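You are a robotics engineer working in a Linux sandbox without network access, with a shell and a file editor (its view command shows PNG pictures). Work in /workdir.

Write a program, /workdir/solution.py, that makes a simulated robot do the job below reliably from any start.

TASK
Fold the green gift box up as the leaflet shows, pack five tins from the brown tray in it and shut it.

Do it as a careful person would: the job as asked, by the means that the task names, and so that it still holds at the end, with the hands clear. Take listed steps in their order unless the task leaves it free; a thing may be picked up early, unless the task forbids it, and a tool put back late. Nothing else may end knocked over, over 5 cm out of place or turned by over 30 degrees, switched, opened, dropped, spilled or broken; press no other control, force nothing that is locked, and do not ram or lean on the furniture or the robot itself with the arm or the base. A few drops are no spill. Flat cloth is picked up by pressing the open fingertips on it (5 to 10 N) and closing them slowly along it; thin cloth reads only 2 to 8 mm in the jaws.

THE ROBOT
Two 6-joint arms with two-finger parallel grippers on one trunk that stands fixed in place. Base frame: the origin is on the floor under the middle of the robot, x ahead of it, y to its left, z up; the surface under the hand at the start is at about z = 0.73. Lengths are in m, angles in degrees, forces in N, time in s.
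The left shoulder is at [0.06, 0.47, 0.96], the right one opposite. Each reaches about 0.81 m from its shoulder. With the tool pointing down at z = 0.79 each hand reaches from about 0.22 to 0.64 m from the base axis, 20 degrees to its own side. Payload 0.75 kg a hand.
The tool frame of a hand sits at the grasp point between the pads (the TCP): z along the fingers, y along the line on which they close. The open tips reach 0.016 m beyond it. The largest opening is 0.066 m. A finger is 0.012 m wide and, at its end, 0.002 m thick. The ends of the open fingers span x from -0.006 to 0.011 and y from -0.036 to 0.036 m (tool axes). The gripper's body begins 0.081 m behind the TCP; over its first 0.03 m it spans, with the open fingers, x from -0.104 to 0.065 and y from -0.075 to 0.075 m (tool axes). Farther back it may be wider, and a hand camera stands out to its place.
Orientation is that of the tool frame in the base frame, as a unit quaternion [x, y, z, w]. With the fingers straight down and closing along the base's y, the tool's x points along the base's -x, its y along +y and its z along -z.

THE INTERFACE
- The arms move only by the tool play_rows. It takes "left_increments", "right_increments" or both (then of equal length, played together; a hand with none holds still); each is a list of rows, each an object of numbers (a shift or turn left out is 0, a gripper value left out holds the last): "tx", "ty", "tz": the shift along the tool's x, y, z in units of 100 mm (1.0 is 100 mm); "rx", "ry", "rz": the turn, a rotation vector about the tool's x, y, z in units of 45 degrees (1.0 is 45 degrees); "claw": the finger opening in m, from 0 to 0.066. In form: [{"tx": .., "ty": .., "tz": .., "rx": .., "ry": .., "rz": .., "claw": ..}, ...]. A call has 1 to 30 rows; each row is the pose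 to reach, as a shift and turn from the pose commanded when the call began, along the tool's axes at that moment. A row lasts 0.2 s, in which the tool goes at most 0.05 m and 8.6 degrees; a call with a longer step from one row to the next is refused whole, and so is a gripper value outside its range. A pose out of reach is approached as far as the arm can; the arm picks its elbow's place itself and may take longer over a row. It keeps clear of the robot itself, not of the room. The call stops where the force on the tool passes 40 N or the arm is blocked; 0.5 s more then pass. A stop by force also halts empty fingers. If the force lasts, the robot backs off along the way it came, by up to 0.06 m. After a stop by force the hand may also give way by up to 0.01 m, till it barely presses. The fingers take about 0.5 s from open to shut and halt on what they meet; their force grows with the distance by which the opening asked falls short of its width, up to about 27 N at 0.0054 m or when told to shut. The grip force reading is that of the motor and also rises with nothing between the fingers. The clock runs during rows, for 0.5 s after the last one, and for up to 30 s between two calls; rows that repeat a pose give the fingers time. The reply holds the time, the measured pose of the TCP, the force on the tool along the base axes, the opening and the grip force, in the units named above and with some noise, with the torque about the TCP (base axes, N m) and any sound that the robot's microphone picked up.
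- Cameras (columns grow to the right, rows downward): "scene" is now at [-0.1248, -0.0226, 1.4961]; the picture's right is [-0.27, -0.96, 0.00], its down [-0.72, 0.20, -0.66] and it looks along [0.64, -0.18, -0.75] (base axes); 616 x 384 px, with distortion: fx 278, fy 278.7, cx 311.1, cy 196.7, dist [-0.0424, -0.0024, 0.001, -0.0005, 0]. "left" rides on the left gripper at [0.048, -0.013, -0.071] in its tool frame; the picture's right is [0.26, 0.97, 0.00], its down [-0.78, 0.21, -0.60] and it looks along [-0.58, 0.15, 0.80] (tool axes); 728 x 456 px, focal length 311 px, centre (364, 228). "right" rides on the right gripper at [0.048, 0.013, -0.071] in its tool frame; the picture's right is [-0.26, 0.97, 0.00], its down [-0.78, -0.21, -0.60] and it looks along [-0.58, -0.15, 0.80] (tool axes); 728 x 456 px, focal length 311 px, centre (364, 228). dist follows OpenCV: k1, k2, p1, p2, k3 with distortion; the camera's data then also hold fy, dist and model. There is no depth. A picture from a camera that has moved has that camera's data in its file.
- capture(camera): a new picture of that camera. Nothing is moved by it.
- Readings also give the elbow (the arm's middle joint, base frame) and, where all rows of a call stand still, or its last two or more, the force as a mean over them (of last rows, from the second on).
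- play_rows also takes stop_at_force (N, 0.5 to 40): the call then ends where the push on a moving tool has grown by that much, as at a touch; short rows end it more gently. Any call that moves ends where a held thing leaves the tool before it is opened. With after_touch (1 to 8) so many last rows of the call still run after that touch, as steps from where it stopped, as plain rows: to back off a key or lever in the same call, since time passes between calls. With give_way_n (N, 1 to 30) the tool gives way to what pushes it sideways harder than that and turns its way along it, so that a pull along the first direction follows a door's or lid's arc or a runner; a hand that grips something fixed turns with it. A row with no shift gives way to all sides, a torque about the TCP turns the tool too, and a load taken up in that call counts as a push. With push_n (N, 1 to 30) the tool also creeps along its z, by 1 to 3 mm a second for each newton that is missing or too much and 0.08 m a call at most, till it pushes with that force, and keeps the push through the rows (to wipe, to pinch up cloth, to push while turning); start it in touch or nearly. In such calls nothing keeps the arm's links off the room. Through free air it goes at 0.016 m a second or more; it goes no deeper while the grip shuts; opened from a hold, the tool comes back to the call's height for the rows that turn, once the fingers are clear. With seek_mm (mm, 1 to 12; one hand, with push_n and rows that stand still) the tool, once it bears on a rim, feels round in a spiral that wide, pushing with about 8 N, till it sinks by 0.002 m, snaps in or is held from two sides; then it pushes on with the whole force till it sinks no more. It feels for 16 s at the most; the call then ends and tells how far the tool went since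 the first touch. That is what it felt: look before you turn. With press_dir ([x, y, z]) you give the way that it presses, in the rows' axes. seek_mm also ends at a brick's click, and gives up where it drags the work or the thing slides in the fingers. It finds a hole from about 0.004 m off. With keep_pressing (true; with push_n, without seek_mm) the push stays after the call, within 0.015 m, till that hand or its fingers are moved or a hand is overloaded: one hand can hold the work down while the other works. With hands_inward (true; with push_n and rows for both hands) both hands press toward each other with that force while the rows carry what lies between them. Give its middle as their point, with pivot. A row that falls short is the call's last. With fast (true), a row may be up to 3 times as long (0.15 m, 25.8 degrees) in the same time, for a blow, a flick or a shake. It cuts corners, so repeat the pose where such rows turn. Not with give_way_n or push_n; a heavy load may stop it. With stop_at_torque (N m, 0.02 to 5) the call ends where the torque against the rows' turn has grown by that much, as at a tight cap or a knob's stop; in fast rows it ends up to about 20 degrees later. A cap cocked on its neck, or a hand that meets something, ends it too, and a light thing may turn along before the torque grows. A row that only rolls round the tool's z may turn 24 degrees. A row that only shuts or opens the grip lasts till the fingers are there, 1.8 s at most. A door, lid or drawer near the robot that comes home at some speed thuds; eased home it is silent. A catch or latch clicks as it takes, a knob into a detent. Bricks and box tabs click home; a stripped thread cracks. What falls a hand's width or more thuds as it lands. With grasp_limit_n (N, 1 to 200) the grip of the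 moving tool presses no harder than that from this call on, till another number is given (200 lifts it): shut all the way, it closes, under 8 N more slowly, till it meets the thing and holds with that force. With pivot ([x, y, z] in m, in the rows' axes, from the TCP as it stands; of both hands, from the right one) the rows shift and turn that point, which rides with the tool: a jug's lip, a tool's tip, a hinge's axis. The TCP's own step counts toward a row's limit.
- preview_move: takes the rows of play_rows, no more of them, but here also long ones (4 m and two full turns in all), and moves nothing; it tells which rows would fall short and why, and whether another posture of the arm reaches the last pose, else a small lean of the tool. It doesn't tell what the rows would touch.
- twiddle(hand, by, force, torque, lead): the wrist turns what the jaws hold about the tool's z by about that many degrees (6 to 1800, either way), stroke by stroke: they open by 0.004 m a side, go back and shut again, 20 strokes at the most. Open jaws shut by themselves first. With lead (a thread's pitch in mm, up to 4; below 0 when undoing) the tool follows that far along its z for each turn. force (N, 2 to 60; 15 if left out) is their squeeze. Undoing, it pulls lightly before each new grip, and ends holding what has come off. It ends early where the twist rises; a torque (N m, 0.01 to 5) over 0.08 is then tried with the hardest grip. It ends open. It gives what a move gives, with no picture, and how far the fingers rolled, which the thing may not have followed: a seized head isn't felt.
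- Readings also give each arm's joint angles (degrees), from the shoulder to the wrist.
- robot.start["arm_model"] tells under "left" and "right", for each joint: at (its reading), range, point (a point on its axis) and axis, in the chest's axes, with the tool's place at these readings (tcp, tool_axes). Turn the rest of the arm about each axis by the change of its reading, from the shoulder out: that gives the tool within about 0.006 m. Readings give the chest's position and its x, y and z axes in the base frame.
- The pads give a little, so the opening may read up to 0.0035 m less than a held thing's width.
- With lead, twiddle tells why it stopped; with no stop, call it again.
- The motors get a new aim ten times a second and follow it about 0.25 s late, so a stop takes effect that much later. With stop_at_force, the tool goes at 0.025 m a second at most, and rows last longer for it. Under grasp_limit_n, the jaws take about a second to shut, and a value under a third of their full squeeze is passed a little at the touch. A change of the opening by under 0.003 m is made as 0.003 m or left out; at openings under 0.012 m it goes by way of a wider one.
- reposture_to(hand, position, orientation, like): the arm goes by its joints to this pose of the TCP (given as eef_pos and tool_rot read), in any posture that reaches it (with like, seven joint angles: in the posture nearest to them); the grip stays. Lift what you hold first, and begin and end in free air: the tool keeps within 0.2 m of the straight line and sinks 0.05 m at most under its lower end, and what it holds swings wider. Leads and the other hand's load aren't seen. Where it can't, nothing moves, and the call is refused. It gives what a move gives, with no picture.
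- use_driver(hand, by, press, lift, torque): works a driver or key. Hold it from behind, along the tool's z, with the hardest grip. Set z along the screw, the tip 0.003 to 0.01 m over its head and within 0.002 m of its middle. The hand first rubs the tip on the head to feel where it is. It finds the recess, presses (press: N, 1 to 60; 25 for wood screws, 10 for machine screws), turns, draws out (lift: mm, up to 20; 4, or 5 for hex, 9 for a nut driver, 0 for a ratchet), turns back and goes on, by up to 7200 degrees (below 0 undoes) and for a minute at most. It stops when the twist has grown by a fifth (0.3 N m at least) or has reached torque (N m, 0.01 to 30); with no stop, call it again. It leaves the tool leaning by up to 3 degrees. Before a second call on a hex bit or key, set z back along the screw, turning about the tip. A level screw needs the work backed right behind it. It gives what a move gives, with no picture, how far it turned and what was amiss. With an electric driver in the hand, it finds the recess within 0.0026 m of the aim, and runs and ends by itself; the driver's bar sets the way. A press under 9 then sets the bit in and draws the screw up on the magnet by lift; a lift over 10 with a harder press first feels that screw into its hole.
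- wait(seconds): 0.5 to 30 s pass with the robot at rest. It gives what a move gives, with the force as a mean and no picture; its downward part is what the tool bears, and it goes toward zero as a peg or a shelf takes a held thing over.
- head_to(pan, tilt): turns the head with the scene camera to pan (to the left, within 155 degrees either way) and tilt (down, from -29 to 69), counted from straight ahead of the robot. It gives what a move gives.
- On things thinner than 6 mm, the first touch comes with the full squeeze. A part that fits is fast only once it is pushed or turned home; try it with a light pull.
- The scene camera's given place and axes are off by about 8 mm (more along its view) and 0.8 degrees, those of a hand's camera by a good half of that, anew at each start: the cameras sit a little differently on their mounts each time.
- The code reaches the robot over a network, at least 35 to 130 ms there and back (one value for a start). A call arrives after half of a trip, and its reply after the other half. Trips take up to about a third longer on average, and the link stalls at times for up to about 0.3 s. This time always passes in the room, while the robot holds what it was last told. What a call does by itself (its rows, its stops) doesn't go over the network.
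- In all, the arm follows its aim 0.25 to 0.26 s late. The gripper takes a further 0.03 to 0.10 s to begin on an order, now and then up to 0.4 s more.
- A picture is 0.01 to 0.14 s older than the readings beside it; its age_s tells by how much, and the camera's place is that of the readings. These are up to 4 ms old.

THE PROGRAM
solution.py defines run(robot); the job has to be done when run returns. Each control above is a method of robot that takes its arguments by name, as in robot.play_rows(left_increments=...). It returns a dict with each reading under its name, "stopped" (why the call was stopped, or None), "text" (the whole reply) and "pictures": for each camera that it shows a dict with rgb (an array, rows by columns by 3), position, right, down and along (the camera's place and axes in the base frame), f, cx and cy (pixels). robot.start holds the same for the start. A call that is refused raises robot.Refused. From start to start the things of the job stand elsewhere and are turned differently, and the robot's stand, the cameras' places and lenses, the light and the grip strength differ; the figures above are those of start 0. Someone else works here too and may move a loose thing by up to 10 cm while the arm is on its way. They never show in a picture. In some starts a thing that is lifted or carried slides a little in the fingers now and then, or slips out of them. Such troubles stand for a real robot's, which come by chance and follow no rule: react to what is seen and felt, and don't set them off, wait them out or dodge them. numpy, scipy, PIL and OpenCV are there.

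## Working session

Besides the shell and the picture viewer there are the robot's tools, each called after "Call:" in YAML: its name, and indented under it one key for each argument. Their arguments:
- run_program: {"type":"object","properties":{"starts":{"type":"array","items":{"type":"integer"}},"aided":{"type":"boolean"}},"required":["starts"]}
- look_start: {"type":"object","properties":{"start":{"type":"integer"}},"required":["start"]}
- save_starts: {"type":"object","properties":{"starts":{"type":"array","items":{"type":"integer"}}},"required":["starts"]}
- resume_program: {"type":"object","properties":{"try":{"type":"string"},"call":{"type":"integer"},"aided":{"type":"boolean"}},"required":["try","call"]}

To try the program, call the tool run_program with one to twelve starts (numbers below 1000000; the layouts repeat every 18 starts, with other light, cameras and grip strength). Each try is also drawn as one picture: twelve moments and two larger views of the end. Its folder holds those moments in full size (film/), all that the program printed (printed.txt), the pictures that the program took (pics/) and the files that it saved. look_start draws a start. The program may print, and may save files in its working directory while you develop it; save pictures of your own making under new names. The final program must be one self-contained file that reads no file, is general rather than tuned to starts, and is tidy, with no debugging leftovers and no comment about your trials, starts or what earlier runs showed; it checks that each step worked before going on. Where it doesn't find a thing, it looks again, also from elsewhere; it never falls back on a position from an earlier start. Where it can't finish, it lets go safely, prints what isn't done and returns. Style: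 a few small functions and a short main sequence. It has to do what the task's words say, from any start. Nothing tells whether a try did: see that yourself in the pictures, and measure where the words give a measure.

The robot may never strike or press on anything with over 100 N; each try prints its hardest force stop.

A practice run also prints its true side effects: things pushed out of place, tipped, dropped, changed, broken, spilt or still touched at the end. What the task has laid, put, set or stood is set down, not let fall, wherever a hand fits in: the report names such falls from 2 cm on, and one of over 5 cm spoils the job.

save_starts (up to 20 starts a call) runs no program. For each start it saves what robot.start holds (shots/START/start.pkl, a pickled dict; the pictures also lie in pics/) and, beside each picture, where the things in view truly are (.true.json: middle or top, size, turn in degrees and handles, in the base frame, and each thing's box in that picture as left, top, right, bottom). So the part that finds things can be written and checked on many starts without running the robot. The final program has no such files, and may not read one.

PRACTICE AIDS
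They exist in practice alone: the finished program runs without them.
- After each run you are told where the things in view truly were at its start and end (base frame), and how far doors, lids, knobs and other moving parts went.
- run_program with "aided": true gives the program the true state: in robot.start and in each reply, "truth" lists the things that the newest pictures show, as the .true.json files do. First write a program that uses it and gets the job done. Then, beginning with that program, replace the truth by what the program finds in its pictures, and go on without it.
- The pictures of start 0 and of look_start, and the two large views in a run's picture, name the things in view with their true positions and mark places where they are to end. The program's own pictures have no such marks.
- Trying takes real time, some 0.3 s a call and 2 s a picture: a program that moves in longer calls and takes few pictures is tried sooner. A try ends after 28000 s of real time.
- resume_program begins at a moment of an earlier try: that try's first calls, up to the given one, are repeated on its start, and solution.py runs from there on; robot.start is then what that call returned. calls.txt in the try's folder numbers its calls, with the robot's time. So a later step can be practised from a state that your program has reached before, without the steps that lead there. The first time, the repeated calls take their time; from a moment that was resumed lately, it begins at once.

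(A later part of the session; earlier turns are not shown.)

```bash
cd /workdir && wc -l src/*.py dev/*.py && cat src/a_core.py
```

```text
  301 src/a_core.py
  171 src/b_vision.py
  165 src/c_box.py
  189 src/d_room.py
  354 src/e_steps.py
   22 src/f_setup.py
   13 dev/e1.py
   27 dev/e2.py
   22 dev/e3.py
   99 dev/harness.py
   30 dev/kin.py
   39 dev/lib.py
   35 dev/lib0.py
   15 dev/plan.py
   58 dev/pnp.py
   23 dev/util.py
   22 dev/x1.py
    3 dev/x10.py
   22 dev/x2.py
   21 dev/x3.py
   25 dev/x4.py
   21 dev/x5.py
   35 dev/x6.py
   32 dev/x7.py
    8 dev/x8.py
    7 dev/x9.py
 1759 total
"""Folds a mailer box, packs five tins into it and shuts it.

Lengths are in mm and angles in degrees; joint angles alone are in radians. Poses are 4x4 matrices.
A hand's pose is that of the point midway between the ends of its fingers.
"""
from contextlib import suppress
from itertools import product

import cv2
import numpy as np
from scipy.ndimage import map_coordinates
from scipy.optimize import minimize
from scipy.spatial.transform import Rotation

TABLE = 730.0
DEG = np.pi / 180


class Failed(Exception):
    """A step of the job could not be done."""


# ---------------------------------------------------------------- geometry

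def shift(x=0.0, y=0.0, z=0.0):
    pose = np.eye(4)
    pose[:3, 3] = x, y, z
    return pose


def turn(x=0.0, y=0.0, z=0.0):
    pose = np.eye(4)
    pose[:3, :3] = cv2.Rodrigues(np.array([x, y, z]) * DEG)[0]
    return pose


def nudge(six):
    return shift(*six[:3]) @ turn(*six[3:])


inv = np.linalg.inv
norm = np.linalg.norm


def apply(pose, points):
    moved = np.asarray(points, float) @ np.swapaxes(pose[..., :3, :3], -1, -2)
    return moved + (pose[:3, 3] if pose.ndim == 2 else pose[..., None, :3, 3])


def between(a, b):
    """Shift and rotation vector that lead from pose a to pose b, in the outer axes."""
    return np.r_[b[:3, 3] - a[:3, 3], Rotation.from_matrix(b[:3, :3] @ a[:3, :3].T).as_rotvec() / DEG]


def blend(a, b, share):
    step = between(a, b) * share
    pose = turn(*step[3:]) @ a
    pose[:3, 3] = a[:3, 3] + step[:3]
    return pose


def steps(a, b, mm, degrees):
    step = between(a, b)
    return max(1, int(np.ceil(max(norm(step[:3]) / mm, norm(step[3:]) / degrees))))


# ---------------------------------------------------------------- the arms

LINKS = [(0, 0, 0), (59.55, 0, 300), (0, 0, 200), (0, 0, 100), (0, 0, 105), (0, 0, 95)]
AXES = [2, 1, 1, 2, 1, 2]
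MASSES = np.array([0, 1.0, 0.32, 0.41, 0.12, 0.75])
LIMITS = np.array([[-175, -104, 2, -175, -105, -175], [175, 70, 178, 175, 126, 175]]) * DEG
STIFFNESS = np.array([43, 265, 227, 50, 50, 10])
FINGER_ENDS = shift(3, 0, 16)
# Spread of an arm's errors: joint zeros, sag per load, link lengths, its stand, its camera's mount.
ARM_SPREAD = np.r_[np.array([1, 0.7, 0.7, 2.5, 2, 3]) * DEG, np.array([0.01, 0.04, 0.08, 0.3, 0.2, 1]) * DEG,
                   1.5, 1.5, 10, 10, 4, 0.5, 0.5, 1, 5, 5, 8, 0.5, 0.5, 0.5]


def chain(q, stretch=(0, 0)):
    """Hand pose, joint places and joint axes, counted from the shoulder."""
    axes, places, rot, at = [], [], np.eye(3), np.zeros(3)
    for angle, axis, link, extra in zip(q, AXES, LINKS, (0, *stretch, 0, 0, 0)):
        c, s = np.cos(angle), np.sin(angle)
        axes.append(rot[:, axis])
        places.append(at)
        rot = rot @ ([[c, -s, 0], [s, c, 0], [0, 0, 1]] if axis == 2 else [[c, 0, s], [0, 1, 0], [-s, 0, c]])
        at = at + rot @ link + rot[:, 2] * extra
    pose = shift(*at)
    pose[:3, :3] = rot
    return pose @ FINGER_ENDS, np.array(places), np.array(axes)


def jacobian(q):
    pose, places, axes = chain(q)
    return np.vstack([np.cross(axes, pose[:3, 3] - places).T, axes.T / DEG])


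def weight_torques(q):
    _, places, axes = chain(q)
    middles = (places + np.vstack([places[1:], places[5]])) / 2
    levers = np.cumsum((middles * MASSES[:, None])[::-1], 0)[::-1] - places * np.cumsum(MASSES[::-1])[::-1, None]
    return 9.81e-3 * (levers[:, 0] * axes[:, 1] - levers[:, 1] * axes[:, 0])


class Arm:
    """One arm, with a model of its errors and of how its soft joints trail their aims."""

    def __init__(self, name, reading):
        self.name = name
        self.side = 1 if name == "left" else -1
        self.shoulder = shift(60, 470 * self.side, 960)
        self.errors = np.zeros(len(ARM_SPREAD))
        self.read(reading)
        self.goal = self.q
        self.aim = self.nominal(self.q)
        self.claw = self.width
        self.way = np.zeros(6)
        self.mount = shift(44.8, -12.8 * self.side, -86.7) @ turn(z=165.1 * self.side) @ turn(y=36.64) @ turn(z=-90)
        # Lag of each joint, in degrees, per term of lag_terms; refined by a Kalman filter as the arm moves.
        self.lag = np.array([[0, 0, 0.18, 0], [0, -0.06, 0.1, 0.11], [0, 0.03, 0.15, 0.11],
                             [0, 0, 0.25, 0], [0, 0, 0.23, 0], [0, 0, 0.22, 0]])
        self.lag_spread = np.array([np.diag(s) ** 2 for s in (
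            [0.1, 0, 0.05, 0], [0.2, 0.06, 0.1, 0.03], [0.2, 0.1, 0.1, 0.04],
            [0.3, 1, 0.06, 0.1], [0.3, 1, 0.06, 0.1], [0.3, 1, 0.06, 0])])

    def read(self, reading):
        """Takes the joints from the reading, refined by the more finely given tool pose."""
        flip = -self.side
        q = np.delete(reading[self.name + "_joint angles"], 2) * DEG * [flip, 1, 1, flip, 1, flip]
        tool = shift(*np.multiply(reading[self.name + "_eef_pos"], 1000))
        tool[:3, :3] = Rotation.from_quat(reading[self.name + "_tool_rot"]).as_matrix()
        miss = between(self.nominal(q), tool @ FINGER_ENDS)
        self.q = q + np.linalg.lstsq(np.vstack([jacobian(q), np.eye(6) * 2 / DEG]), np.r_[miss, np.zeros(6)])[0]
        self.width = reading[self.name + "_width"] * 1000
        self.force = np.array(reading[self.name + "_contact_force"])

    def holds(self):
        return self.width > 0.8

    def nominal(self, q):
        return self.shoulder @ chain(q)[0]

    def pose(self, q=None, errors=None):
        """Where the hand truly is."""
        q = self.q if q is None else q
        e = self.errors if errors is None else errors
        return self.shoulder @ nudge(e[14:20]) @ chain(q + e[:6] + e[6:12] * weight_torques(q), e[12:14])[0]

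    def camera_mount(self, errors=None):
        e = self.errors if errors is None else errors
        return shift(*e[20:23]) @ self.mount @ turn(*e[23:])

    def solve(self, pose, near=None):
        """Joints that put the hand at the pose, with the wrist bent as it is at near; None where there are none."""
        q = self.solve_nominal(pose, near)
        wanted = pose
        for _ in range(4):
            true = self.solve_nominal(wanted, q)
            q = true - self.errors[:6] - self.errors[6:12] * weight_torques(q)
            wanted = pose @ inv(self.pose(q)) @ self.nominal(true)
        inside = np.all((q > LIMITS[0] + 2 * DEG) & (q < LIMITS[1] - 2 * DEG))
        return q if inside and norm(between(self.pose(q), pose)) < 1 else None

    def solve_nominal(self, pose, near):
        return min(self.postures(pose)[0], key=lambda q: abs(q[3] - (0 if near is None else near[3])))

    def postures(self, poses):
        """The joints of a faultless arm for the poses, for both ways of bending the wrist, and the reach to spare."""
        local = inv(self.shoulder) @ poses @ inv(FINGER_ENDS)
        x, y, z = np.moveaxis(local[..., :3, 3] - 200 * local[..., :3, 2], -1, 0)
        upper, crook = np.hypot(59.55, 300), np.arctan2(59.55, 300)
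        far = np.sqrt(x * x + y * y + z * z)
        span = far.clip(50, 600)
        waist = np.arctan2(y, x)
        shoulder = np.arctan2(np.hypot(x, y), z) - np.arccos((upper**2 + span**2 - 300**2) / (2 * upper * span)) - crook
        elbow = np.arccos((span**2 - upper**2 - 300**2) / (600 * upper)) + crook
        rot = np.moveaxis(local, (-2, -1), (0, 1))
        out, across = np.cos(waist) * rot[0] + np.sin(waist) * rot[1], np.cos(waist) * rot[1] - np.sin(waist) * rot[0]
        c, s = np.cos(shoulder + elbow), np.sin(shoulder + elbow)
        down, along = c * out - s * rot[2], s * out + c * rot[2]
        return np.array([np.stack([waist, shoulder, elbow, np.arctan2(way * across[2], way * down[2]),
                                   way * np.arccos(along[2].clip(-1, 1)), np.arctan2(way * along[1], -way * along[0])], -1)
                         for way in (1, -1)]), 600 - far

    @staticmethod
    def lag_terms(q, way, relief=0.0):
        load = weight_torques(q)
        return np.stack([np.ones(6), load, way, way * abs(load + relief)], 1)

    def aims(self, path, force):
        """The poses to command so that the joints come to follow the path while the hand exerts the force."""
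        aims = []
        for q in path:
            self.way = np.clip(self.way + (q - self.goal) / (0.05 * DEG), -1, 1)
            relief = -force @ jacobian(q)[:3] / 1000
            way = self.way * np.where(self.way * relief > 1, 0.3, 1)
            lag = (self.lag * self.lag_terms(q, way, relief)).sum(1) * DEG
            aims.append(self.nominal(q + lag - relief / STIFFNESS))
            self.goal = q
        return aims

    def wanting(self):
        """The force that would take the hand from where it is to its goal."""
        levers = jacobian(self.q)[:3]
        return np.linalg.solve(levers / STIFFNESS @ levers.T / 1000 + 0.5 * np.eye(3), levers @ (self.goal - self.q))

    def learn(self, before):
        """Learns the lag from the joints that have just moved freely."""
        lags = (self.solve_nominal(self.aim, self.q) - self.q) / DEG
        for j, terms in enumerate(self.lag_terms(self.q, self.way)):
            if (self.q[j] - before[j]) * self.way[j] > 0.15 * DEG and abs(lags[j]) < 4:
                self.lag_spread[j][0, 0] += 0.05**2
                gain = self.lag_spread[j] @ terms / (terms @ self.lag_spread[j] @ terms + 0.2**2)
                self.lag[j] += gain * (lags[j] - self.lag[j] @ terms)
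                self.lag_spread[j] -= np.outer(gain, terms @ self.lag_spread[j])


class Rig:
    """The robot: both arms and the cameras."""

    def __init__(self, robot):
        self.robot = robot
        self.left, self.right = self.arms = Arm("left", robot.start), Arm("right", robot.start)
        self.head_errors = np.zeros(6)

    def play(self, arm, path, claws=None, free=True, press=0.0, push=(0, 0), **options):
        """Leads the arm along a path of joint angles, one a row, pressing down and pushing sideways (newtons)."""
        rows, last, claw = [], arm.aim, arm.claw
        for aim, wanted in zip(arm.aims(path, np.array([*push[:2], -press])), claws or [claw] * len(path)):
            claw = wanted if abs(wanted - claw) >= 3 else claw
            count = steps(last, aim, 44, 8.3)
            rows += [(blend(last, aim, (i + 1) / count), claw) for i in range(count)]
            last = aim
        before = arm.q
        for first in range(0, len(rows), 30):
            part = rows[first:first + 30]
            moves = [between(np.eye(4), FINGER_ENDS @ inv(arm.aim) @ aim @ inv(FINGER_ENDS)) for aim, _ in part]
            increments = [dict(zip(("tx", "ty", "tz", "rx", "ry", "rz"), np.r_[move[:3] / 100, move[3:] / 45].tolist()))
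                          for move in moves]
            for row, (_, claw) in zip(increments, part):
                if claw != arm.claw:
                    row["claw"], arm.claw = min(float(claw) / 1000, 0.066), claw
            self.reply = self.robot.play_rows(**{arm.name + "_increments": increments}, **options)
            arm.aim = part[-1][0]
            for each in self.arms:
                each.read(self.reply)
            if self.reply["stopped"] or "out of reach" in self.reply["text"]:
                arm.goal, arm.aim = arm.q, arm.nominal(arm.q)
                raise Failed(f"the {arm.name} arm was stopped: {self.reply['stopped'] or 'out of reach'}")
        if free and not press:
            arm.learn(before)

    def move(self, arm, *poses, claw=None, pace=8, free=True, **options):
        """Moves the hand straight from pose to pose, pace mm a row. A pose may be a pair with an opening."""
        path, claws, q, last = [], [], arm.goal, arm.pose(arm.goal)
        opening = arm.claw if claw is None else claw
        for pose in poses:
            pose, wanted = pose if isinstance(pose, tuple) else (pose, opening)
            count = steps(last, pose, pace, min(pace * 0.75, 6))
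            for share in np.arange(1, count + 1) / count:
                q, before = arm.solve(blend(last, pose, share), q), q
                if q is None:
                    raise Failed(f"the {arm.name} hand cannot reach {pose[:3, 3].round()}")
                rows = 1 + int(abs(q - before).max() / DEG / 10)
                path.extend(np.linspace(before, q, rows + 1)[1:])
                claws += [opening + (wanted - opening) * share] * rows
            last, opening = pose, wanted
        self.play(arm, path, claws, free, **options)

    def swing(self, arm, pose, claw=None):
        """Moves the hand through free air, by its joints."""
        goal = arm.solve(pose)
        if goal is None:
            raise Failed(f"the {arm.name} hand cannot reach {pose[:3, 3].round()}")
        count = max(steps(arm.pose(), pose, 35, 7), int(abs(goal - arm.q).max() / DEG / 7))
        path = list(np.linspace(arm.q, goal, count + 1)[1:]) + [goal]
        self.play(arm, path, [arm.claw if claw is None else claw] * len(path))

    def settle(self, arm, pose, within=1.3, tries=3):
        """Corrects the hand until it rests at the pose."""
        for _ in range(tries):
            if norm(between(arm.pose(), pose)[:3]) < within:
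                return
            arm.goal = arm.q
            self.play(arm, [arm.solve(pose, arm.q)] * 2)

    def wait(self, seconds):
        if seconds:
            self.reply = self.robot.wait(seconds=float(seconds))
            for arm in self.arms:
                arm.read(self.reply)

    def look(self, arm=None):
        """A picture from that arm's camera, or else from the head's."""
        name = arm.name if arm else "scene"
        view = View(self.robot.capture(camera=name)["pictures"][name])
        view.pose = arm.pose() @ arm.camera_mount() if arm else view.pose @ nudge(self.head_errors)
        return view
```

```bash
cd /workdir && cat src/b_vision.py src/c_box.py
```

```text
# ---------------------------------------------------------------- pictures

class View:
    """A picture with its camera."""

    def __init__(self, picture):
        self.rgb = cv2.GaussianBlur(np.asarray(picture["rgb"], np.float32), (0, 0), 0.8)
        self.pose = shift(*np.multiply(picture["position"], 1000))
        self.pose[:3, :3] = Rotation.from_matrix(np.c_[picture["right"], picture["down"], picture["along"]]).as_matrix()
        self.focal = np.array([picture["f"], picture.get("fy", picture["f"])])
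        self.centre = np.array([picture["cx"], picture["cy"]]) - 0.5
        self.dist = np.array(picture.get("dist", np.zeros(5)), float)
        r, g, b = self.rgb.transpose(2, 0, 1)
        self.green = np.clip(np.minimum((g - r) / (g + r + 12) / 0.2, (g - b) / (g + b + 12) / 0.04 + 0.3), 0, 1)
        # For or against card at each pixel; what is dark may be a hand that hides it.
        self.vote = self.green - (1 - self.green) * np.clip((r - 70) / 30, 0, 1)
        self.card = self.vote[::2, ::2].copy()

    def project(self, points, pose=None):
        local = apply(inv(self.pose if pose is None else pose), points)
        flat = np.clip(local[..., :2] / np.maximum(local[..., 2:], 1), -1.5, 1.5)
        square = (flat**2).sum(-1, keepdims=True)
        k1, k2, p1, p2, k3 = self.dist
        radial = 1 + square * (k1 + square * (k2 + square * k3)) + 2 * (flat @ [p2, p1])[..., None]
        return (flat * radial + square * [p2, p1]) * self.focal + self.centre

    def sample(self, image, pixels):
        return map_coordinates(image, [pixels[..., 1], pixels[..., 0]], order=1, cval=np.nan)

    def from_above(self, image, xs, ys, z):
        """The image as a map of the level plane at height z; rows go with x and columns with y."""
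        pixels = self.project(np.stack(np.meshgrid(xs, ys, [z], indexing="ij"), -1)[:, :, 0]).astype(np.float32)
        return cv2.remap(image.astype(np.float32), pixels[..., 0], pixels[..., 1], cv2.INTER_LINEAR)

    def find_edges(self, points, along, reach, pose=None, dark=False):
        """Looks across the given edges for the border of the green card, or of a dark finger.

        The card lies to the right of the way along. Gives which were found, their pixels and their normals.
        """
        pixels = self.project(points, pose)
        normals = (self.project(points + along * 0.1, pose) - pixels)[:, ::-1] * [-1, 1]
        normals /= norm(normals, axis=1, keepdims=True) + 1e-12
        offsets = np.arange(-reach - 3, reach + 3.1, 0.5)
        lines = pixels[:, None] + normals[:, None] * offsets[:, None]
        r, g, green = (self.sample(image, lines) for image in (self.rgb[..., 0], self.rgb[..., 1], self.green))
        if dark:
            rise, fits = np.gradient(g, axis=1), g[:, 10:] > 1.3 * g[:, :-10]
        else:
            rise = np.gradient(r - g, axis=1)
            fits = (green[:, :-10] > 0.6) & (green[:, 10:] < 0.35) & (r[:, 10:] > 1.2 * r[:, :-10])
        rise = np.nan_to_num(rise).clip(0)
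        score = rise[:, 5:-5] * fits * np.exp(-0.5 * (offsets[5:-5] / reach) ** 2)
        weights = rise**2 * (abs(offsets - offsets[5:-5][score.argmax(1), None]) < 2.6) + 1e-12
        offset = weights @ offsets / weights.sum(1) + 0.2
        return score.max(1) > 0.5, pixels + normals * offset[:, None], normals


def fit(model, guess, spread, reaches, start=None):
    """Adjusts parameters until the model's edges lie on those in the pictures.

    model(parameters) lists (view, camera pose, edge points, edge directions, dark).
    Gives the parameters and, for each entry of that list, which points were found close by.
    """
    guess, spread = np.asarray(guess, float), np.asarray(spread, float)
    x = np.zeros(len(guess)) if start is None else (start - guess) / spread

    def misses(x):
        return [((view.project(points, pose) - pixels) * normals).sum(1)
                for (view, pose, points, _, _), (_, pixels, normals) in zip(model(guess + x * spread), found)]

    for reach in reaches:
        found = [view.find_edges(points, along() if callable(along) else along, reach, pose, dark)
                 for view, pose, points, along, dark in model(guess + x * spread)]
        seen = np.concatenate([each[0] for each in found])
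        miss = np.concatenate(misses(x))[seen]
        slopes = np.array([(np.concatenate(misses(x + 1e-3 * e))[seen] - miss) / 1e-3 for e in np.eye(len(x))])
        step = np.zeros(len(x))
        for scale in reach * np.array([1, 0.5, 0.3, 0.2, 0.2, 0.2]):
            weighted = slopes / (1 + ((miss + step @ slopes) / scale) ** 2) / max(1, reach / 4) ** 2
            step = -np.linalg.solve(weighted @ slopes.T + np.eye(len(x)), weighted @ miss + x)
        x = x + step
    return guess + x * spread, [each[0] & (abs(miss) < 1.2) for each, miss in zip(found, misses(x))]


def edge_points(corners, gap=4.0, closed=True):
    """Points along the longer sides of a polygon, with the sides' directions."""
    corners = np.asarray(corners, float)
    points, along = [np.zeros((0, 3))], [np.zeros((0, 3))]
    for a, b in list(zip(corners, np.roll(corners, -1, 0)))[:None if closed else -1]:
        length = norm(b - a)
        if length > 9:
            points.append(a + np.linspace(2.5, length - 2.5, int(length / gap))[:, None] * (b - a) / length)
            along.append(np.tile((b - a) / length, (len(points[-1]), 1)))
    return np.vstack(points), np.vstack(along)


def join(parts):
    return tuple(np.vstack(each) for each in zip(*parts))


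def mirrored(half):
    return half + [(-u, v) for u, v in half[::-1]]


# The flat blank, from the middle of its bottom: u across it, v towards the lid.
CARD = 3.0
OUTLINE = mirrored([(30, -196), (31, -199), (64, -199), (65, -196), (80.4, -196), (83.3, -148.5), (89, -148),
                    (124, -148), (134, -128), (134, -89), (136, -89), (136, 89), (134, 89), (134, 125), (124, 145),
                    (90, 145), (82.9, 146.3), (99.1, 154.8), (112.4, 171.9), (123.5, 193.2), (123.5, 290.8),
                    (82.8, 306.7), (82.3, 314), (76.8, 314), (65.2, 355.2)])
SLOTS = [[(u, -83), (u + 36, -83), (u + 36, -87.3), (u, -87.3)] for u in (30, -66)]
BLANK_EDGES = join(edge_points([(u, v, CARD) for u, v in polygon]) for polygon in (OUTLINE, *SLOTS))
FINGER = np.array([(-19.4, 36.9, -40), (-5, 32.85, 0), (5, 32.85, 0), (5, 35, 0), (11, 48.1, -30)])
FINGER_EDGES = join(edge_points(corners, 1.5, closed=False) for corners in (FINGER[::-1], FINGER * [1, -1, 1]))


def on_table(x, y, yaw):
    """The pose, or poses, of something that lies on the table."""
    c, s = np.cos(yaw * DEG), np.sin(yaw * DEG)
    cells = np.broadcast_arrays(c, -s, 0, x, s, c, 0, y, 0, 0, 1, TABLE, 0, 0, 0, 1)
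    return np.stack(cells, -1).reshape(*np.shape(yaw), 4, 4)


def search_blank(view):
    """Rough x, y and yaw of the flat blank, and the share of it that shows."""
    cell = 5.0
    xs, ys = np.arange(-250, 1050, cell), np.arange(-800, 1000, cell)
    chart = view.from_above(view.vote, xs, ys, TABLE + CARD)
    best = (0, None)
    for yaw in range(-180, 180, 3):
        corners = apply(turn(z=yaw), [(u, v, 0) for u, v in OUTLINE])[:, 1::-1] / cell + 80
        shape = cv2.fillPoly(np.zeros((161, 161), np.float32), [corners.round().astype(np.int32)], 1)
        scores = cv2.matchTemplate(chart, 2 * shape - cv2.dilate(shape, np.ones((9, 9))), cv2.TM_CCORR) / shape.sum()
        i, j = np.unravel_index(scores.argmax(), scores.shape)
        best = max(best, (scores[i, j], (xs[i + 80], ys[j + 80], yaw)), key=lambda each: each[0])
    return best[::-1]


def find_blank(rig):
    """Finds the blank with the head's camera, and that camera's errors by it."""
    view = rig.look()
    place, share = search_blank(view)
    if share < 0.5:
        return None

    def model(x):
        return [(view, inv(on_table(*x[:3])) @ view.pose @ nudge(x[3:]), *BLANK_EDGES, False)]

    x, _ = fit(model, np.r_[place, np.zeros(6)], [50, 50, 20, 4, 4, 8, 0.5, 0.5, 0.5], (10, 6, 4, 3, 3))
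    rig.head_errors += x[3:]
    return x[:3]


def calibrate(arm, shots, place):
    """Fits the arm's errors to its pictures of the blank and of its own open fingers."""
    fingers = View({**shots[0][2], "rgb": np.mean([view.rgb for _, view, _ in shots], 0)})

    def tips(x):
        return [(fingers, arm.camera_mount(np.r_[np.zeros(20), x]), *FINGER_EDGES, True)]

    def model(errors):
        mount = arm.camera_mount(errors)
        return tips(errors[20:]) + [(view, inv(on_table(*place)) @ arm.pose(q, errors) @ mount, *BLANK_EDGES, False)
                                    for q, view, _ in shots]

    mount, _ = fit(tips, np.zeros(6), ARM_SPREAD[20:], (70, 70, 50, 30, 20, 10, 5))
    arm.errors, found = fit(model, np.zeros(len(ARM_SPREAD)), ARM_SPREAD, (60, 50, 35, 20, 12, 6, 4, 3),
                            np.r_[np.zeros(20), mount])
    return [int(each.sum()) for each in found]


# ---------------------------------------------------------------- the box

def panels():
    """Each panel of the blank: its parent and its corners, anticlockwise; the first two lie on its crease."""
    table = {
        "bottom": (None, [(86.5, 91.5), (-86.5, 91.5), (-86.5, -91.5), (86.5, -91.5)]),
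        "front": ("bottom", [(88, -91.5), (-88, -91.5), (-88, -141.5), (88, -141.5)]),
        "rim": ("front", [(83.5, -141.5), (-83.5, -141.5), (-83.5, -148.5), (83.5, -148.5)]),
        "lining": ("rim", [(83.3, -148.5), (-83.3, -148.5), (-80.4, -196), (80.4, -196)]),
        "back": ("bottom", [(-86.5, 91.5), (86.5, 91.5), (86.5, 141.5), (-86.5, 141.5)]),
        "lid": ("back", [(-82.3, 141.5), (82.3, 141.5), (82.3, 314), (-82.3, 314)]),
        "flap": ("lid", [(-76.8, 314), (76.8, 314), (65.2, 355.2), (-65.2, 355.2)])}
    for name, parent, corners in (
            ("side", "bottom", [(86.5, 89), (86.5, -89), (136, -89), (136, 89)]),
            ("front ear", "{} side", [(134, -88.2), (89, -88.2), (89, -148), (124, -148), (134, -128)]),
            ("back ear", "{} side", [(90, 88.2), (134, 88.2), (134, 125), (124, 145), (90, 145)]),
            ("wing", "lid", [(82.3, 306.9), (82.3, 146), (99.1, 154.8), (112.4, 171.9), (123.5, 193.2),
                             (123.5, 290.8)])):
        table["far " + name] = parent.format("far"), corners
        table["near " + name] = parent.format("near"), [(-u, v) for u, v in corners[1::-1] + corners[:1:-1]]
    return {name: (parent, np.array([(u, v, CARD / 2) for u, v in corners]))
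            for name, (parent, corners) in table.items()}


PANELS = panels()
SIDES = ["far side", "near side"]
EARS = ["near back ear", "near front ear", "far front ear", "far back ear"]
# The creases whose folds add up to a panel's slope, where there is more than its own.
CREASES = {"lining": ["front", "rim", "lining"], "lid": ["back", "lid"]}


def cut_edges(name):
    corners = PANELS[name][1]
    if name == "bottom":
        return join(edge_points([(u, v, CARD / 2) for u, v in slot], 2) for slot in SLOTS)
    return edge_points(np.roll(corners, -1, 0), 3, closed=False)


CUT_EDGES = {name: cut_edges(name) for name in PANELS}
RIMS = {name: np.vstack([np.linspace(a, b, 1 + int(norm(b - a) / 20), endpoint=False)
                         for a, b in zip(corners, np.roll(corners, -1, 0))]) for name, (_, corners) in PANELS.items()}
PLACE = ("x", "y", "yaw")


class Box:
    """Where the box lies and how far each of its creases is folded."""

    def __init__(self, place):
        self.state = {**dict(zip(PLACE, place)), **{name: 0.0 for name in PANELS}}

    def place(self):
        return np.array([self.state[name] for name in PLACE])

    def pose(self):
        return on_table(*self.place())

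    def put(self, pose):
        self.state.update(x=pose[0, 3], y=pose[1, 3], yaw=np.arctan2(pose[1, 0], pose[0, 0]) / DEG)

    def slope(self, name):
        return sum(self.state[each] for each in CREASES.get(name, [name]))

    def standing(self):
        return [name for name in SIDES if self.state[name] > 55]

    def frame(self, name, changes=()):
        """What takes the panel's points from the flat blank to where they are on the box."""
        parent, (a, b, *_) = PANELS[name]
        if parent is None:
            return np.eye(4)
        angle = dict(changes).get(name, self.state[name])
        return self.frame(parent, changes) @ shift(*a) @ turn(*(b - a) / norm(b - a) * angle) @ shift(*-a)

    def points(self):
        return np.vstack([apply(frame, RIMS[name]) for name, frame in self.frames().items()])

    def gap(self, points):
        return np.min([gap_to_block(points, frame, PANELS[name][1].min(0) - 1.5, PANELS[name][1].max(0) + 1.5)
                       for name, frame in self.frames().items()], 0)

    def frames(self, changes=()):
        """For each panel, what takes its points from the flat blank to where they are now."""
        state = {**self.state, **dict(changes)}
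        frames = {"bottom": on_table(state["x"], state["y"], state["yaw"])}
        for name, (parent, (a, b, *_)) in list(PANELS.items())[1:]:
            frames[name] = frames[parent] @ shift(*a) @ turn(*(b - a) / norm(b - a) * state[name]) @ shift(*-a)
        return frames

    def edges(self, view, frames):
        """The rims of the panels' faces towards the camera, as an entry of a model to fit."""
        eye = view.pose[:3, 3]
        facing = {name: np.tanh((apply(inv(frame), eye)[2] - CARD / 2) / 3) for name, frame in frames.items()}
        points = np.vstack([apply(frames[name], CUT_EDGES[name][0] + [0, 0, facing[name] * CARD / 2])
                            for name in PANELS])

        def directions():
            along = np.vstack([CUT_EDGES[name][1] @ frames[name][:3, :3].T * facing[name] for name in PANELS])
            for name, (_, corners) in PANELS.items():
                start, ends = apply(inv(frames[name]), eye), apply(inv(frames[name]), points)
                share = (CARD / 2 - start[2]) / (ends[:, 2] - start[2] + 1e-9)
                hits = start + share[:, None] * (ends - start)
                inside = np.cross(np.roll(corners, -1, 0) - corners, hits[:, None] - corners)[..., 2].min(1) > 0
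                along[inside & (share > 0) & (share < 1)] = 0
            return along

        return view, view.pose, points, directions, False

    def silhouette(self, view, frames):
        """The box as the view would show it, at half size."""
        pixels = view.project(np.vstack([apply(frames[name], RIMS[name]) for name in PANELS]))
        mask = np.zeros(view.card.shape, np.uint8)
        for rim in np.split(np.rint(pixels * 8).astype(np.int32), np.cumsum([len(rim) for rim in RIMS.values()])[:-1]):
            cv2.fillPoly(mask, [rim], 1, shift=4)
        return mask

    def mismatch(self, view):
        """By how many pixels, on the whole, the box's outline misses that in the view."""
        mask = self.silhouette(view, self.frames())
        inner, outer, around = cv2.erode(mask, None), cv2.dilate(mask, None), cv2.dilate(mask, np.ones((13, 13)))
        bare = cv2.morphologyEx(view.card, cv2.MORPH_CLOSE, np.ones((7, 7))) < -0.5
        wrong = (inner & bare).sum() + ((around - outer) & (view.card > 0.5)).sum()
        return 2 * (wrong + 10) / (((outer - mask) & bare).sum() + 10)

    def measure(self, views, loose=(), slid=10.0):
        """Updates the state from pictures. The creases named loose may be anywhere within the range given."""
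        def overlap(changes):
            frames = self.frames(changes)
            return sum(np.vdot(self.silhouette(view, frames).astype(np.float32), view.card)
                       * ((view.pose[2, 3] - TABLE) / 200) ** 2 for view in views)

        def support(changes):
            frames = self.frames(changes)
            return sum(view.find_edges(points, along(), 1.5)[0].sum()
                       for view, _, points, along, _ in (self.edges(view, frames) for view in views))

        def align(size):
            names = [*PLACE, *loose]
            start = np.array([self.state[name] for name in names])
            simplex = start + np.vstack([0 * start, np.diag([1, 1, 0.4] + [1.2] * len(loose))]) * size
            best = minimize(lambda x: -overlap(zip(names, x)), start, method="Nelder-Mead",
                            options={"initial_simplex": simplex, "xatol": abs(size) / 30, "fatol": np.inf})
            self.state.update(zip(names, best.x))

        def scan(score, step):
            for name, (low, high) in dict(loose).items():
                self.state[name] = max(np.arange(low, high + 1, step),
                                       key=lambda angle: score({name: angle}) - abs(angle - self.state[name]) / 20)

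        def refine(spreads):
            def model(x):
                frames = self.frames(zip(spreads, x))
                return [self.edges(view, frames) for view in views]

            x, _ = fit(model, [self.state[name] for name in spreads], list(spreads.values()), (6, 4, 3))
            self.state.update(zip(spreads, x))

        for size in (2 * slid, -2 * slid):
            align(size)
            scan(overlap, 4)
        align(6)
        refine(dict.fromkeys(PLACE, 1.5))
        scan(lambda changes: support(changes) + overlap(changes) / 40, 2)
        refine({name: 1.5 for name in self.state if self.state[name] or name in loose})
```

```bash
cd /workdir && cat src/d_room.py src/f_setup.py
```

```text
# ---------------------------------------------------------------- the room

def gap_to_block(points, frame, low, high):
    local = apply(inv(frame), points)
    outside = np.maximum(low - local, local - high)
    return norm(outside.clip(0), axis=-1) + outside.max(-1).clip(None, 0)


def grid(*axes):
    return np.stack(np.meshgrid(*axes, indexing="ij"), -1).reshape(-1, len(axes))


def find_rim(view, mask, rim, guess, span):
    """The place on the table at which the mask holds just inside a rim and not outside it, and how well."""
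    place, span, even = np.array(guess, float), np.array(span, float), np.linspace(-1, 1, 31)
    for inset in (20, 8):
        places = place + grid(even, even, even) * span
        inner, outer = (np.nan_to_num(view.sample(mask, view.project(apply(on_table(*places.T), rim(each))))).mean(1)
                        for each in (inset, -inset))
        order = np.argsort(outer - inner)[:20]
        place = places[order][abs(places[order, 2] - places[order[0], 2]) < 20].mean(0)
        span = np.array([30, 40, 15])
    return on_table(*place), (inner - outer).max()


def leaflet_rim(inset):
    corners = [(0, y * (210 - inset), z) for y, z in ((1, 200), (1, inset), (-1, inset), (-1, 200))]
    return apply(turn(y=27), edge_points(corners, 20, closed=False)[0])


def tray_rim(inset):
    corners = [(x * (67.5 - inset), y * (105 - inset), 14) for x, y in ((1, 1), (1, -1), (-1, -1), (-1, 1))]
    return edge_points(corners, 15)[0]


class Room:
    """What hands and box have to keep clear of: the robot's plate, the leaflet, the tray and other low things."""

    CELL = 4.0
    XS, YS = np.arange(100, 900, CELL), np.arange(-700, 900, CELL)

    def __init__(self, view, box):
        around = view.project(apply(box.pose(), BLANK_EDGES[0] * [1.15, 1.08, 0]))
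        wood = np.log(8 + np.array([view.sample(view.rgb[..., i], around) for i in range(3)]))
        wood = np.median(wood[:, wood[0] > np.nanmax(wood[0]) - 0.5], 1)
        r, g, b = (np.log(8 + view.rgb) - wood).transpose(2, 0, 1)
        white = np.clip((b - r) / 0.15, 0, 1) * (g > -0.6) * (1 - view.green)
        foot, self.leaflet_seen = find_rim(view, white, leaflet_rim, (620, 150, 0), (220, 400, 40))
        self.leaflet = foot @ turn(y=27)
        red = np.argwhere(view.from_above(r - g, self.XS[:140], self.YS, TABLE + 30) > 0.6)
        middle = np.median(red, 0) * self.CELL + [self.XS[0], self.YS[0]] if len(red) else (400, -200)
        self.tray, self.tray_seen = find_rim(view, np.clip(-g / 0.7, 0, 1) * (r > g), tray_rim, (*middle, 0), (50, 50, 90))
        things = (view.from_above(r - b, self.XS, self.YS, TABLE + 20) > 0.5).astype(np.uint8)
        things = cv2.morphologyEx(things, cv2.MORPH_OPEN, np.ones((5, 5)))
        self.free = cv2.distanceTransform(1 - things, cv2.DIST_L2, 5) * self.CELL

    def gap(self, points):
        cells = np.rint((points[..., :2] - [self.XS[0], self.YS[0]]) / self.CELL).astype(int)
        cells = cells.clip(0, np.array(self.free.shape) - 1)
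        return np.min([np.maximum(self.free[cells[..., 0], cells[..., 1]] - 2, points[..., 2] - TABLE - 33),
                       gap_to_block(points, np.eye(4), (-400, -700, 795), (170, 700, 841)),
                       gap_to_block(points, self.tray, (-68, -105, -50), (68, 105, 33)),
                       gap_to_block(points, self.leaflet, (0, -213, -50), (80, 213, 300))], 0)


# ---------------------------------------------------------------- planning

# Balls that fill a hand above its fingers: middle and radius.
BALLS = np.array([(-6, -63, -109, 16), (-6, 63, -109, 16), (-6, -35, -112, 19), (-6, 35, -112, 19), (-4, 0, -135, 34),
                  (-50, 0, -128, 22), (-84, 0, -126, 28), (45, 0, -98, 22), (0, 0, -175, 34), (0, 0, -60, 20)])
ROOMY = 10.0


def balls(arm, q, poses):
    """Middles and radii of the balls that fill hand and forearm."""
    out, up = 59.55 * np.cos(q[..., 1]) + 300 * np.sin(q[..., 1]), 300 * np.cos(q[..., 1]) - 59.55 * np.sin(q[..., 1])
    elbow = np.stack([out * np.cos(q[..., 0]), out * np.sin(q[..., 0]), up], -1)[..., None, :] + arm.shoulder[:3, 3]
    forearm = elbow + np.linspace(0, 1, 6)[:, None] * (apply(poses, [(0, 0, -216)]) - elbow)
    return np.concatenate([apply(poses, BALLS[:, :3]), forearm], -2), np.r_[BALLS[:, 3], np.full(6, 36)]


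def filled(arm, path):
    """The same with the fingers, along a path of joint angles."""
    poses = np.array([arm.pose(q) for q in path])
    middles, radii = balls(arm, np.array(path), poses)
    fingers = apply(poses, [(0, side * (arm.width / 2 + up / 5), -up) for side in (1, -1) for up in (8, 45)])
    return np.concatenate([middles, fingers], 1), np.r_[radii, 8, 18, 8, 18]


def gap_to_other(rig, arm, points):
    other = rig.arms[arm.side > 0]
    middles, radii = filled(other, [other.q])
    return (norm(points[..., None, :] - middles[0], axis=-1) - radii).min(-1)


def leeway(rig, arm, poses, alone=True):
    """How much room arm and hand have along each series of poses, for both ways of bending the wrist.

    Counts mm of clearance or reach and degrees to a joint's limit or to a straight wrist alike.
    Gives the first joint angles too.
    """
    q, slack = arm.postures(poses)
    q = np.unwrap(q, axis=-2)
    middles, radii = balls(arm, q[0], poses)
    gap = np.minimum(rig.room.gap(middles), middles[..., 2] - TABLE + ROOMY)
    gap = gap if alone else np.minimum(gap, gap_to_other(rig, arm, middles) - 8)
    clear = np.minimum((gap - radii).min(-1), slack - 5)
    limit = np.minimum(q - LIMITS[0], LIMITS[1] - q).min(-1) / DEG - 12
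    bend = q[..., 4] * np.exp(1j * q[..., 3]) / DEG
    straight = abs(np.linspace(bend[..., :-1], bend[..., 1:], 7)).min((0, -1)) - 13
    return np.minimum(np.minimum(limit, clear).min(-1), straight), q[..., 0, :]


def room_for(rig, arm, ways):
    return leeway(rig, arm, rig.box.pose() @ np.array(list(ways.values())))[0].max()


def choose(rig, arm, ways):
    """Of several ways, each a list of poses on the box, the first of the roomiest, and the joints that begin it."""
    room, first = leeway(rig, arm, rig.box.pose() @ np.array(list(ways.values())), alone=False)
    score = room.clip(None, 2 * ROOMY) + room.clip(None, ROOMY) * 3 - np.linspace(0, 8, len(ways))
    best = np.unravel_index((score - 2 * abs(first - arm.q).max(-1)).argmax(), score.shape)
    if room[best] < -6:
        raise Failed(f"the {arm.name} hand has no room")
    return list(ways)[best[1]], first[best]


def best_place(rig, tasks):
    """The nearest place for the box at which each task, an arm and its ways, has room; None if it has already."""
    def room_at(places):
        frames = on_table(*places.T)[:, None, None]
        return np.min([leeway(rig, arm, frames @ np.array(list(ways.values())))[0].max((0, 2)) for arm, ways in tasks], 0)

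    here = rig.box.place()
    room = room_at(here[None])[0]
    if room > 0.4 * ROOMY:
        return None
    outline = apply(inv(rig.box.pose()), rig.box.points())
    turns = np.linspace(-1, 1, 7) if rig.box.standing() else [0]
    best = np.array([395, 200, 0 if rig.box.standing() else here[2]])
    for span, count in (((68, 150, 30), 9), ((12, 27, 7.5), 7)):
        places = best + grid(*[np.linspace(-1, 1, count)] * 2, turns) * span
        clear = np.min([rig.room.gap(apply(on_table(*(places + share * (here - places)).T), outline)).min(1) + share * 16
                        for share in (0, 0.5)], 0) - 6
        places, clear = places[clear >= min(0, clear.max())], clear[clear >= min(0, clear.max())]
        rooms = np.minimum(room_at(places), clear)
        index = (rooms.clip(None, 1.5 * ROOMY) - norm((places - here) * [1, 1, 3], axis=1) / 40).argmax()
        best = places[index]
    return best if rooms[index] > room + 3 else None


def path_clearance(rig, arm, path):
    """The least gap at each point of a path of joint angles, to room, table, box and the other arm."""
    middles, radii = filled(arm, path)
    gaps = rig.room.gap(middles), rig.box.gap(middles), middles[..., 2] - TABLE, gap_to_other(rig, arm, middles)
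    return (np.min(gaps, 0) - radii).min(1)


def travel(rig, arm, pose, near=None, claw=None):
    """Takes the hand through free air to the pose, by way of higher places if something is in the way."""
    goal = arm.solve(pose, near)
    if goal is None:
        raise Failed(f"the {arm.name} hand cannot reach {pose[:3, 3].round()}")

    def route(lift, aside):
        change = np.array([aside * arm.side, -lift, 0, 0, 0, 0]) * DEG
        stops = [arm.q, arm.q + change, goal + change, goal] if change.any() else [arm.q, goal]
        return np.vstack([np.linspace(a, b, 1 + max(steps(arm.pose(a), arm.pose(b), 35, 7), int(abs(a - b).max() / DEG / 7)))[1:]
                          for a, b in zip(stops, stops[1:])])

    enough = min(25, path_clearance(rig, arm, [arm.q, goal]).min() - 2)
    best = (-np.inf, None)
    for detour in ((0, 0), (8, 0), (18, 0), (15, 20), (32, 0), (30, 45), (15, -20)):
        path = route(*detour)
        best = max(best, (path_clearance(rig, arm, path).min(), path), key=lambda each: each[0])
        if best[0] >= enough:
            break
    rig.play(arm, [*best[1], goal], [arm.claw if claw is None else claw] * (len(best[1]) + 1))


def parked(arm):
    return hand(330, 560 * arm.side, 1020, -30 * arm.side)


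def park(rig, arm):
    if steps(arm.pose(), parked(arm), 40, 15) > 1:
        travel(rig, arm, parked(arm), claw=66)


# ---------------------------------------------------------------- getting ready

def learn_arm(rig, arm, place):
    """Looks at the blank from several postures and learns the arm's errors from that."""
    shots = []
    for v, yaw, lean_x, lean_y, height in ((60, 10, 0, 5, 250), (0, 60, -20, 30, 150), (120, 110, 15, 20, 200),
                                           (-60, 150, 20, 35, 170), (-90, 90, 0, 45, 130), (-40, 40, 20, 10, 140),
                                           (200, -10, -15, -15, 170), (220, -60, 0, -5, 220), (0, -20, 0, 30, 190)):
        for extra in range(0, 50, 5):
            target = apply(on_table(*place), (0, v if arm.side > 0 else v / 3 - 80, 0))
            pose = hand(*target, -yaw * arm.side, lean_x, (lean_y + extra) * arm.side)
            pose = pose @ shift(z=height / pose[2, 2])
            pose[0, 3] = np.clip(pose[0, 3], 290, 400)
            if arm.solve(shift(10, -10 * arm.side) @ pose) is not None:
                rig.swing(arm, pose, claw=66)
                rig.wait(0.5)
                picture = rig.robot.capture(camera=arm.name)["pictures"][arm.name]
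                shots.append((arm.q, View(picture), picture))
                break
    return calibrate(arm, shots, place)
```

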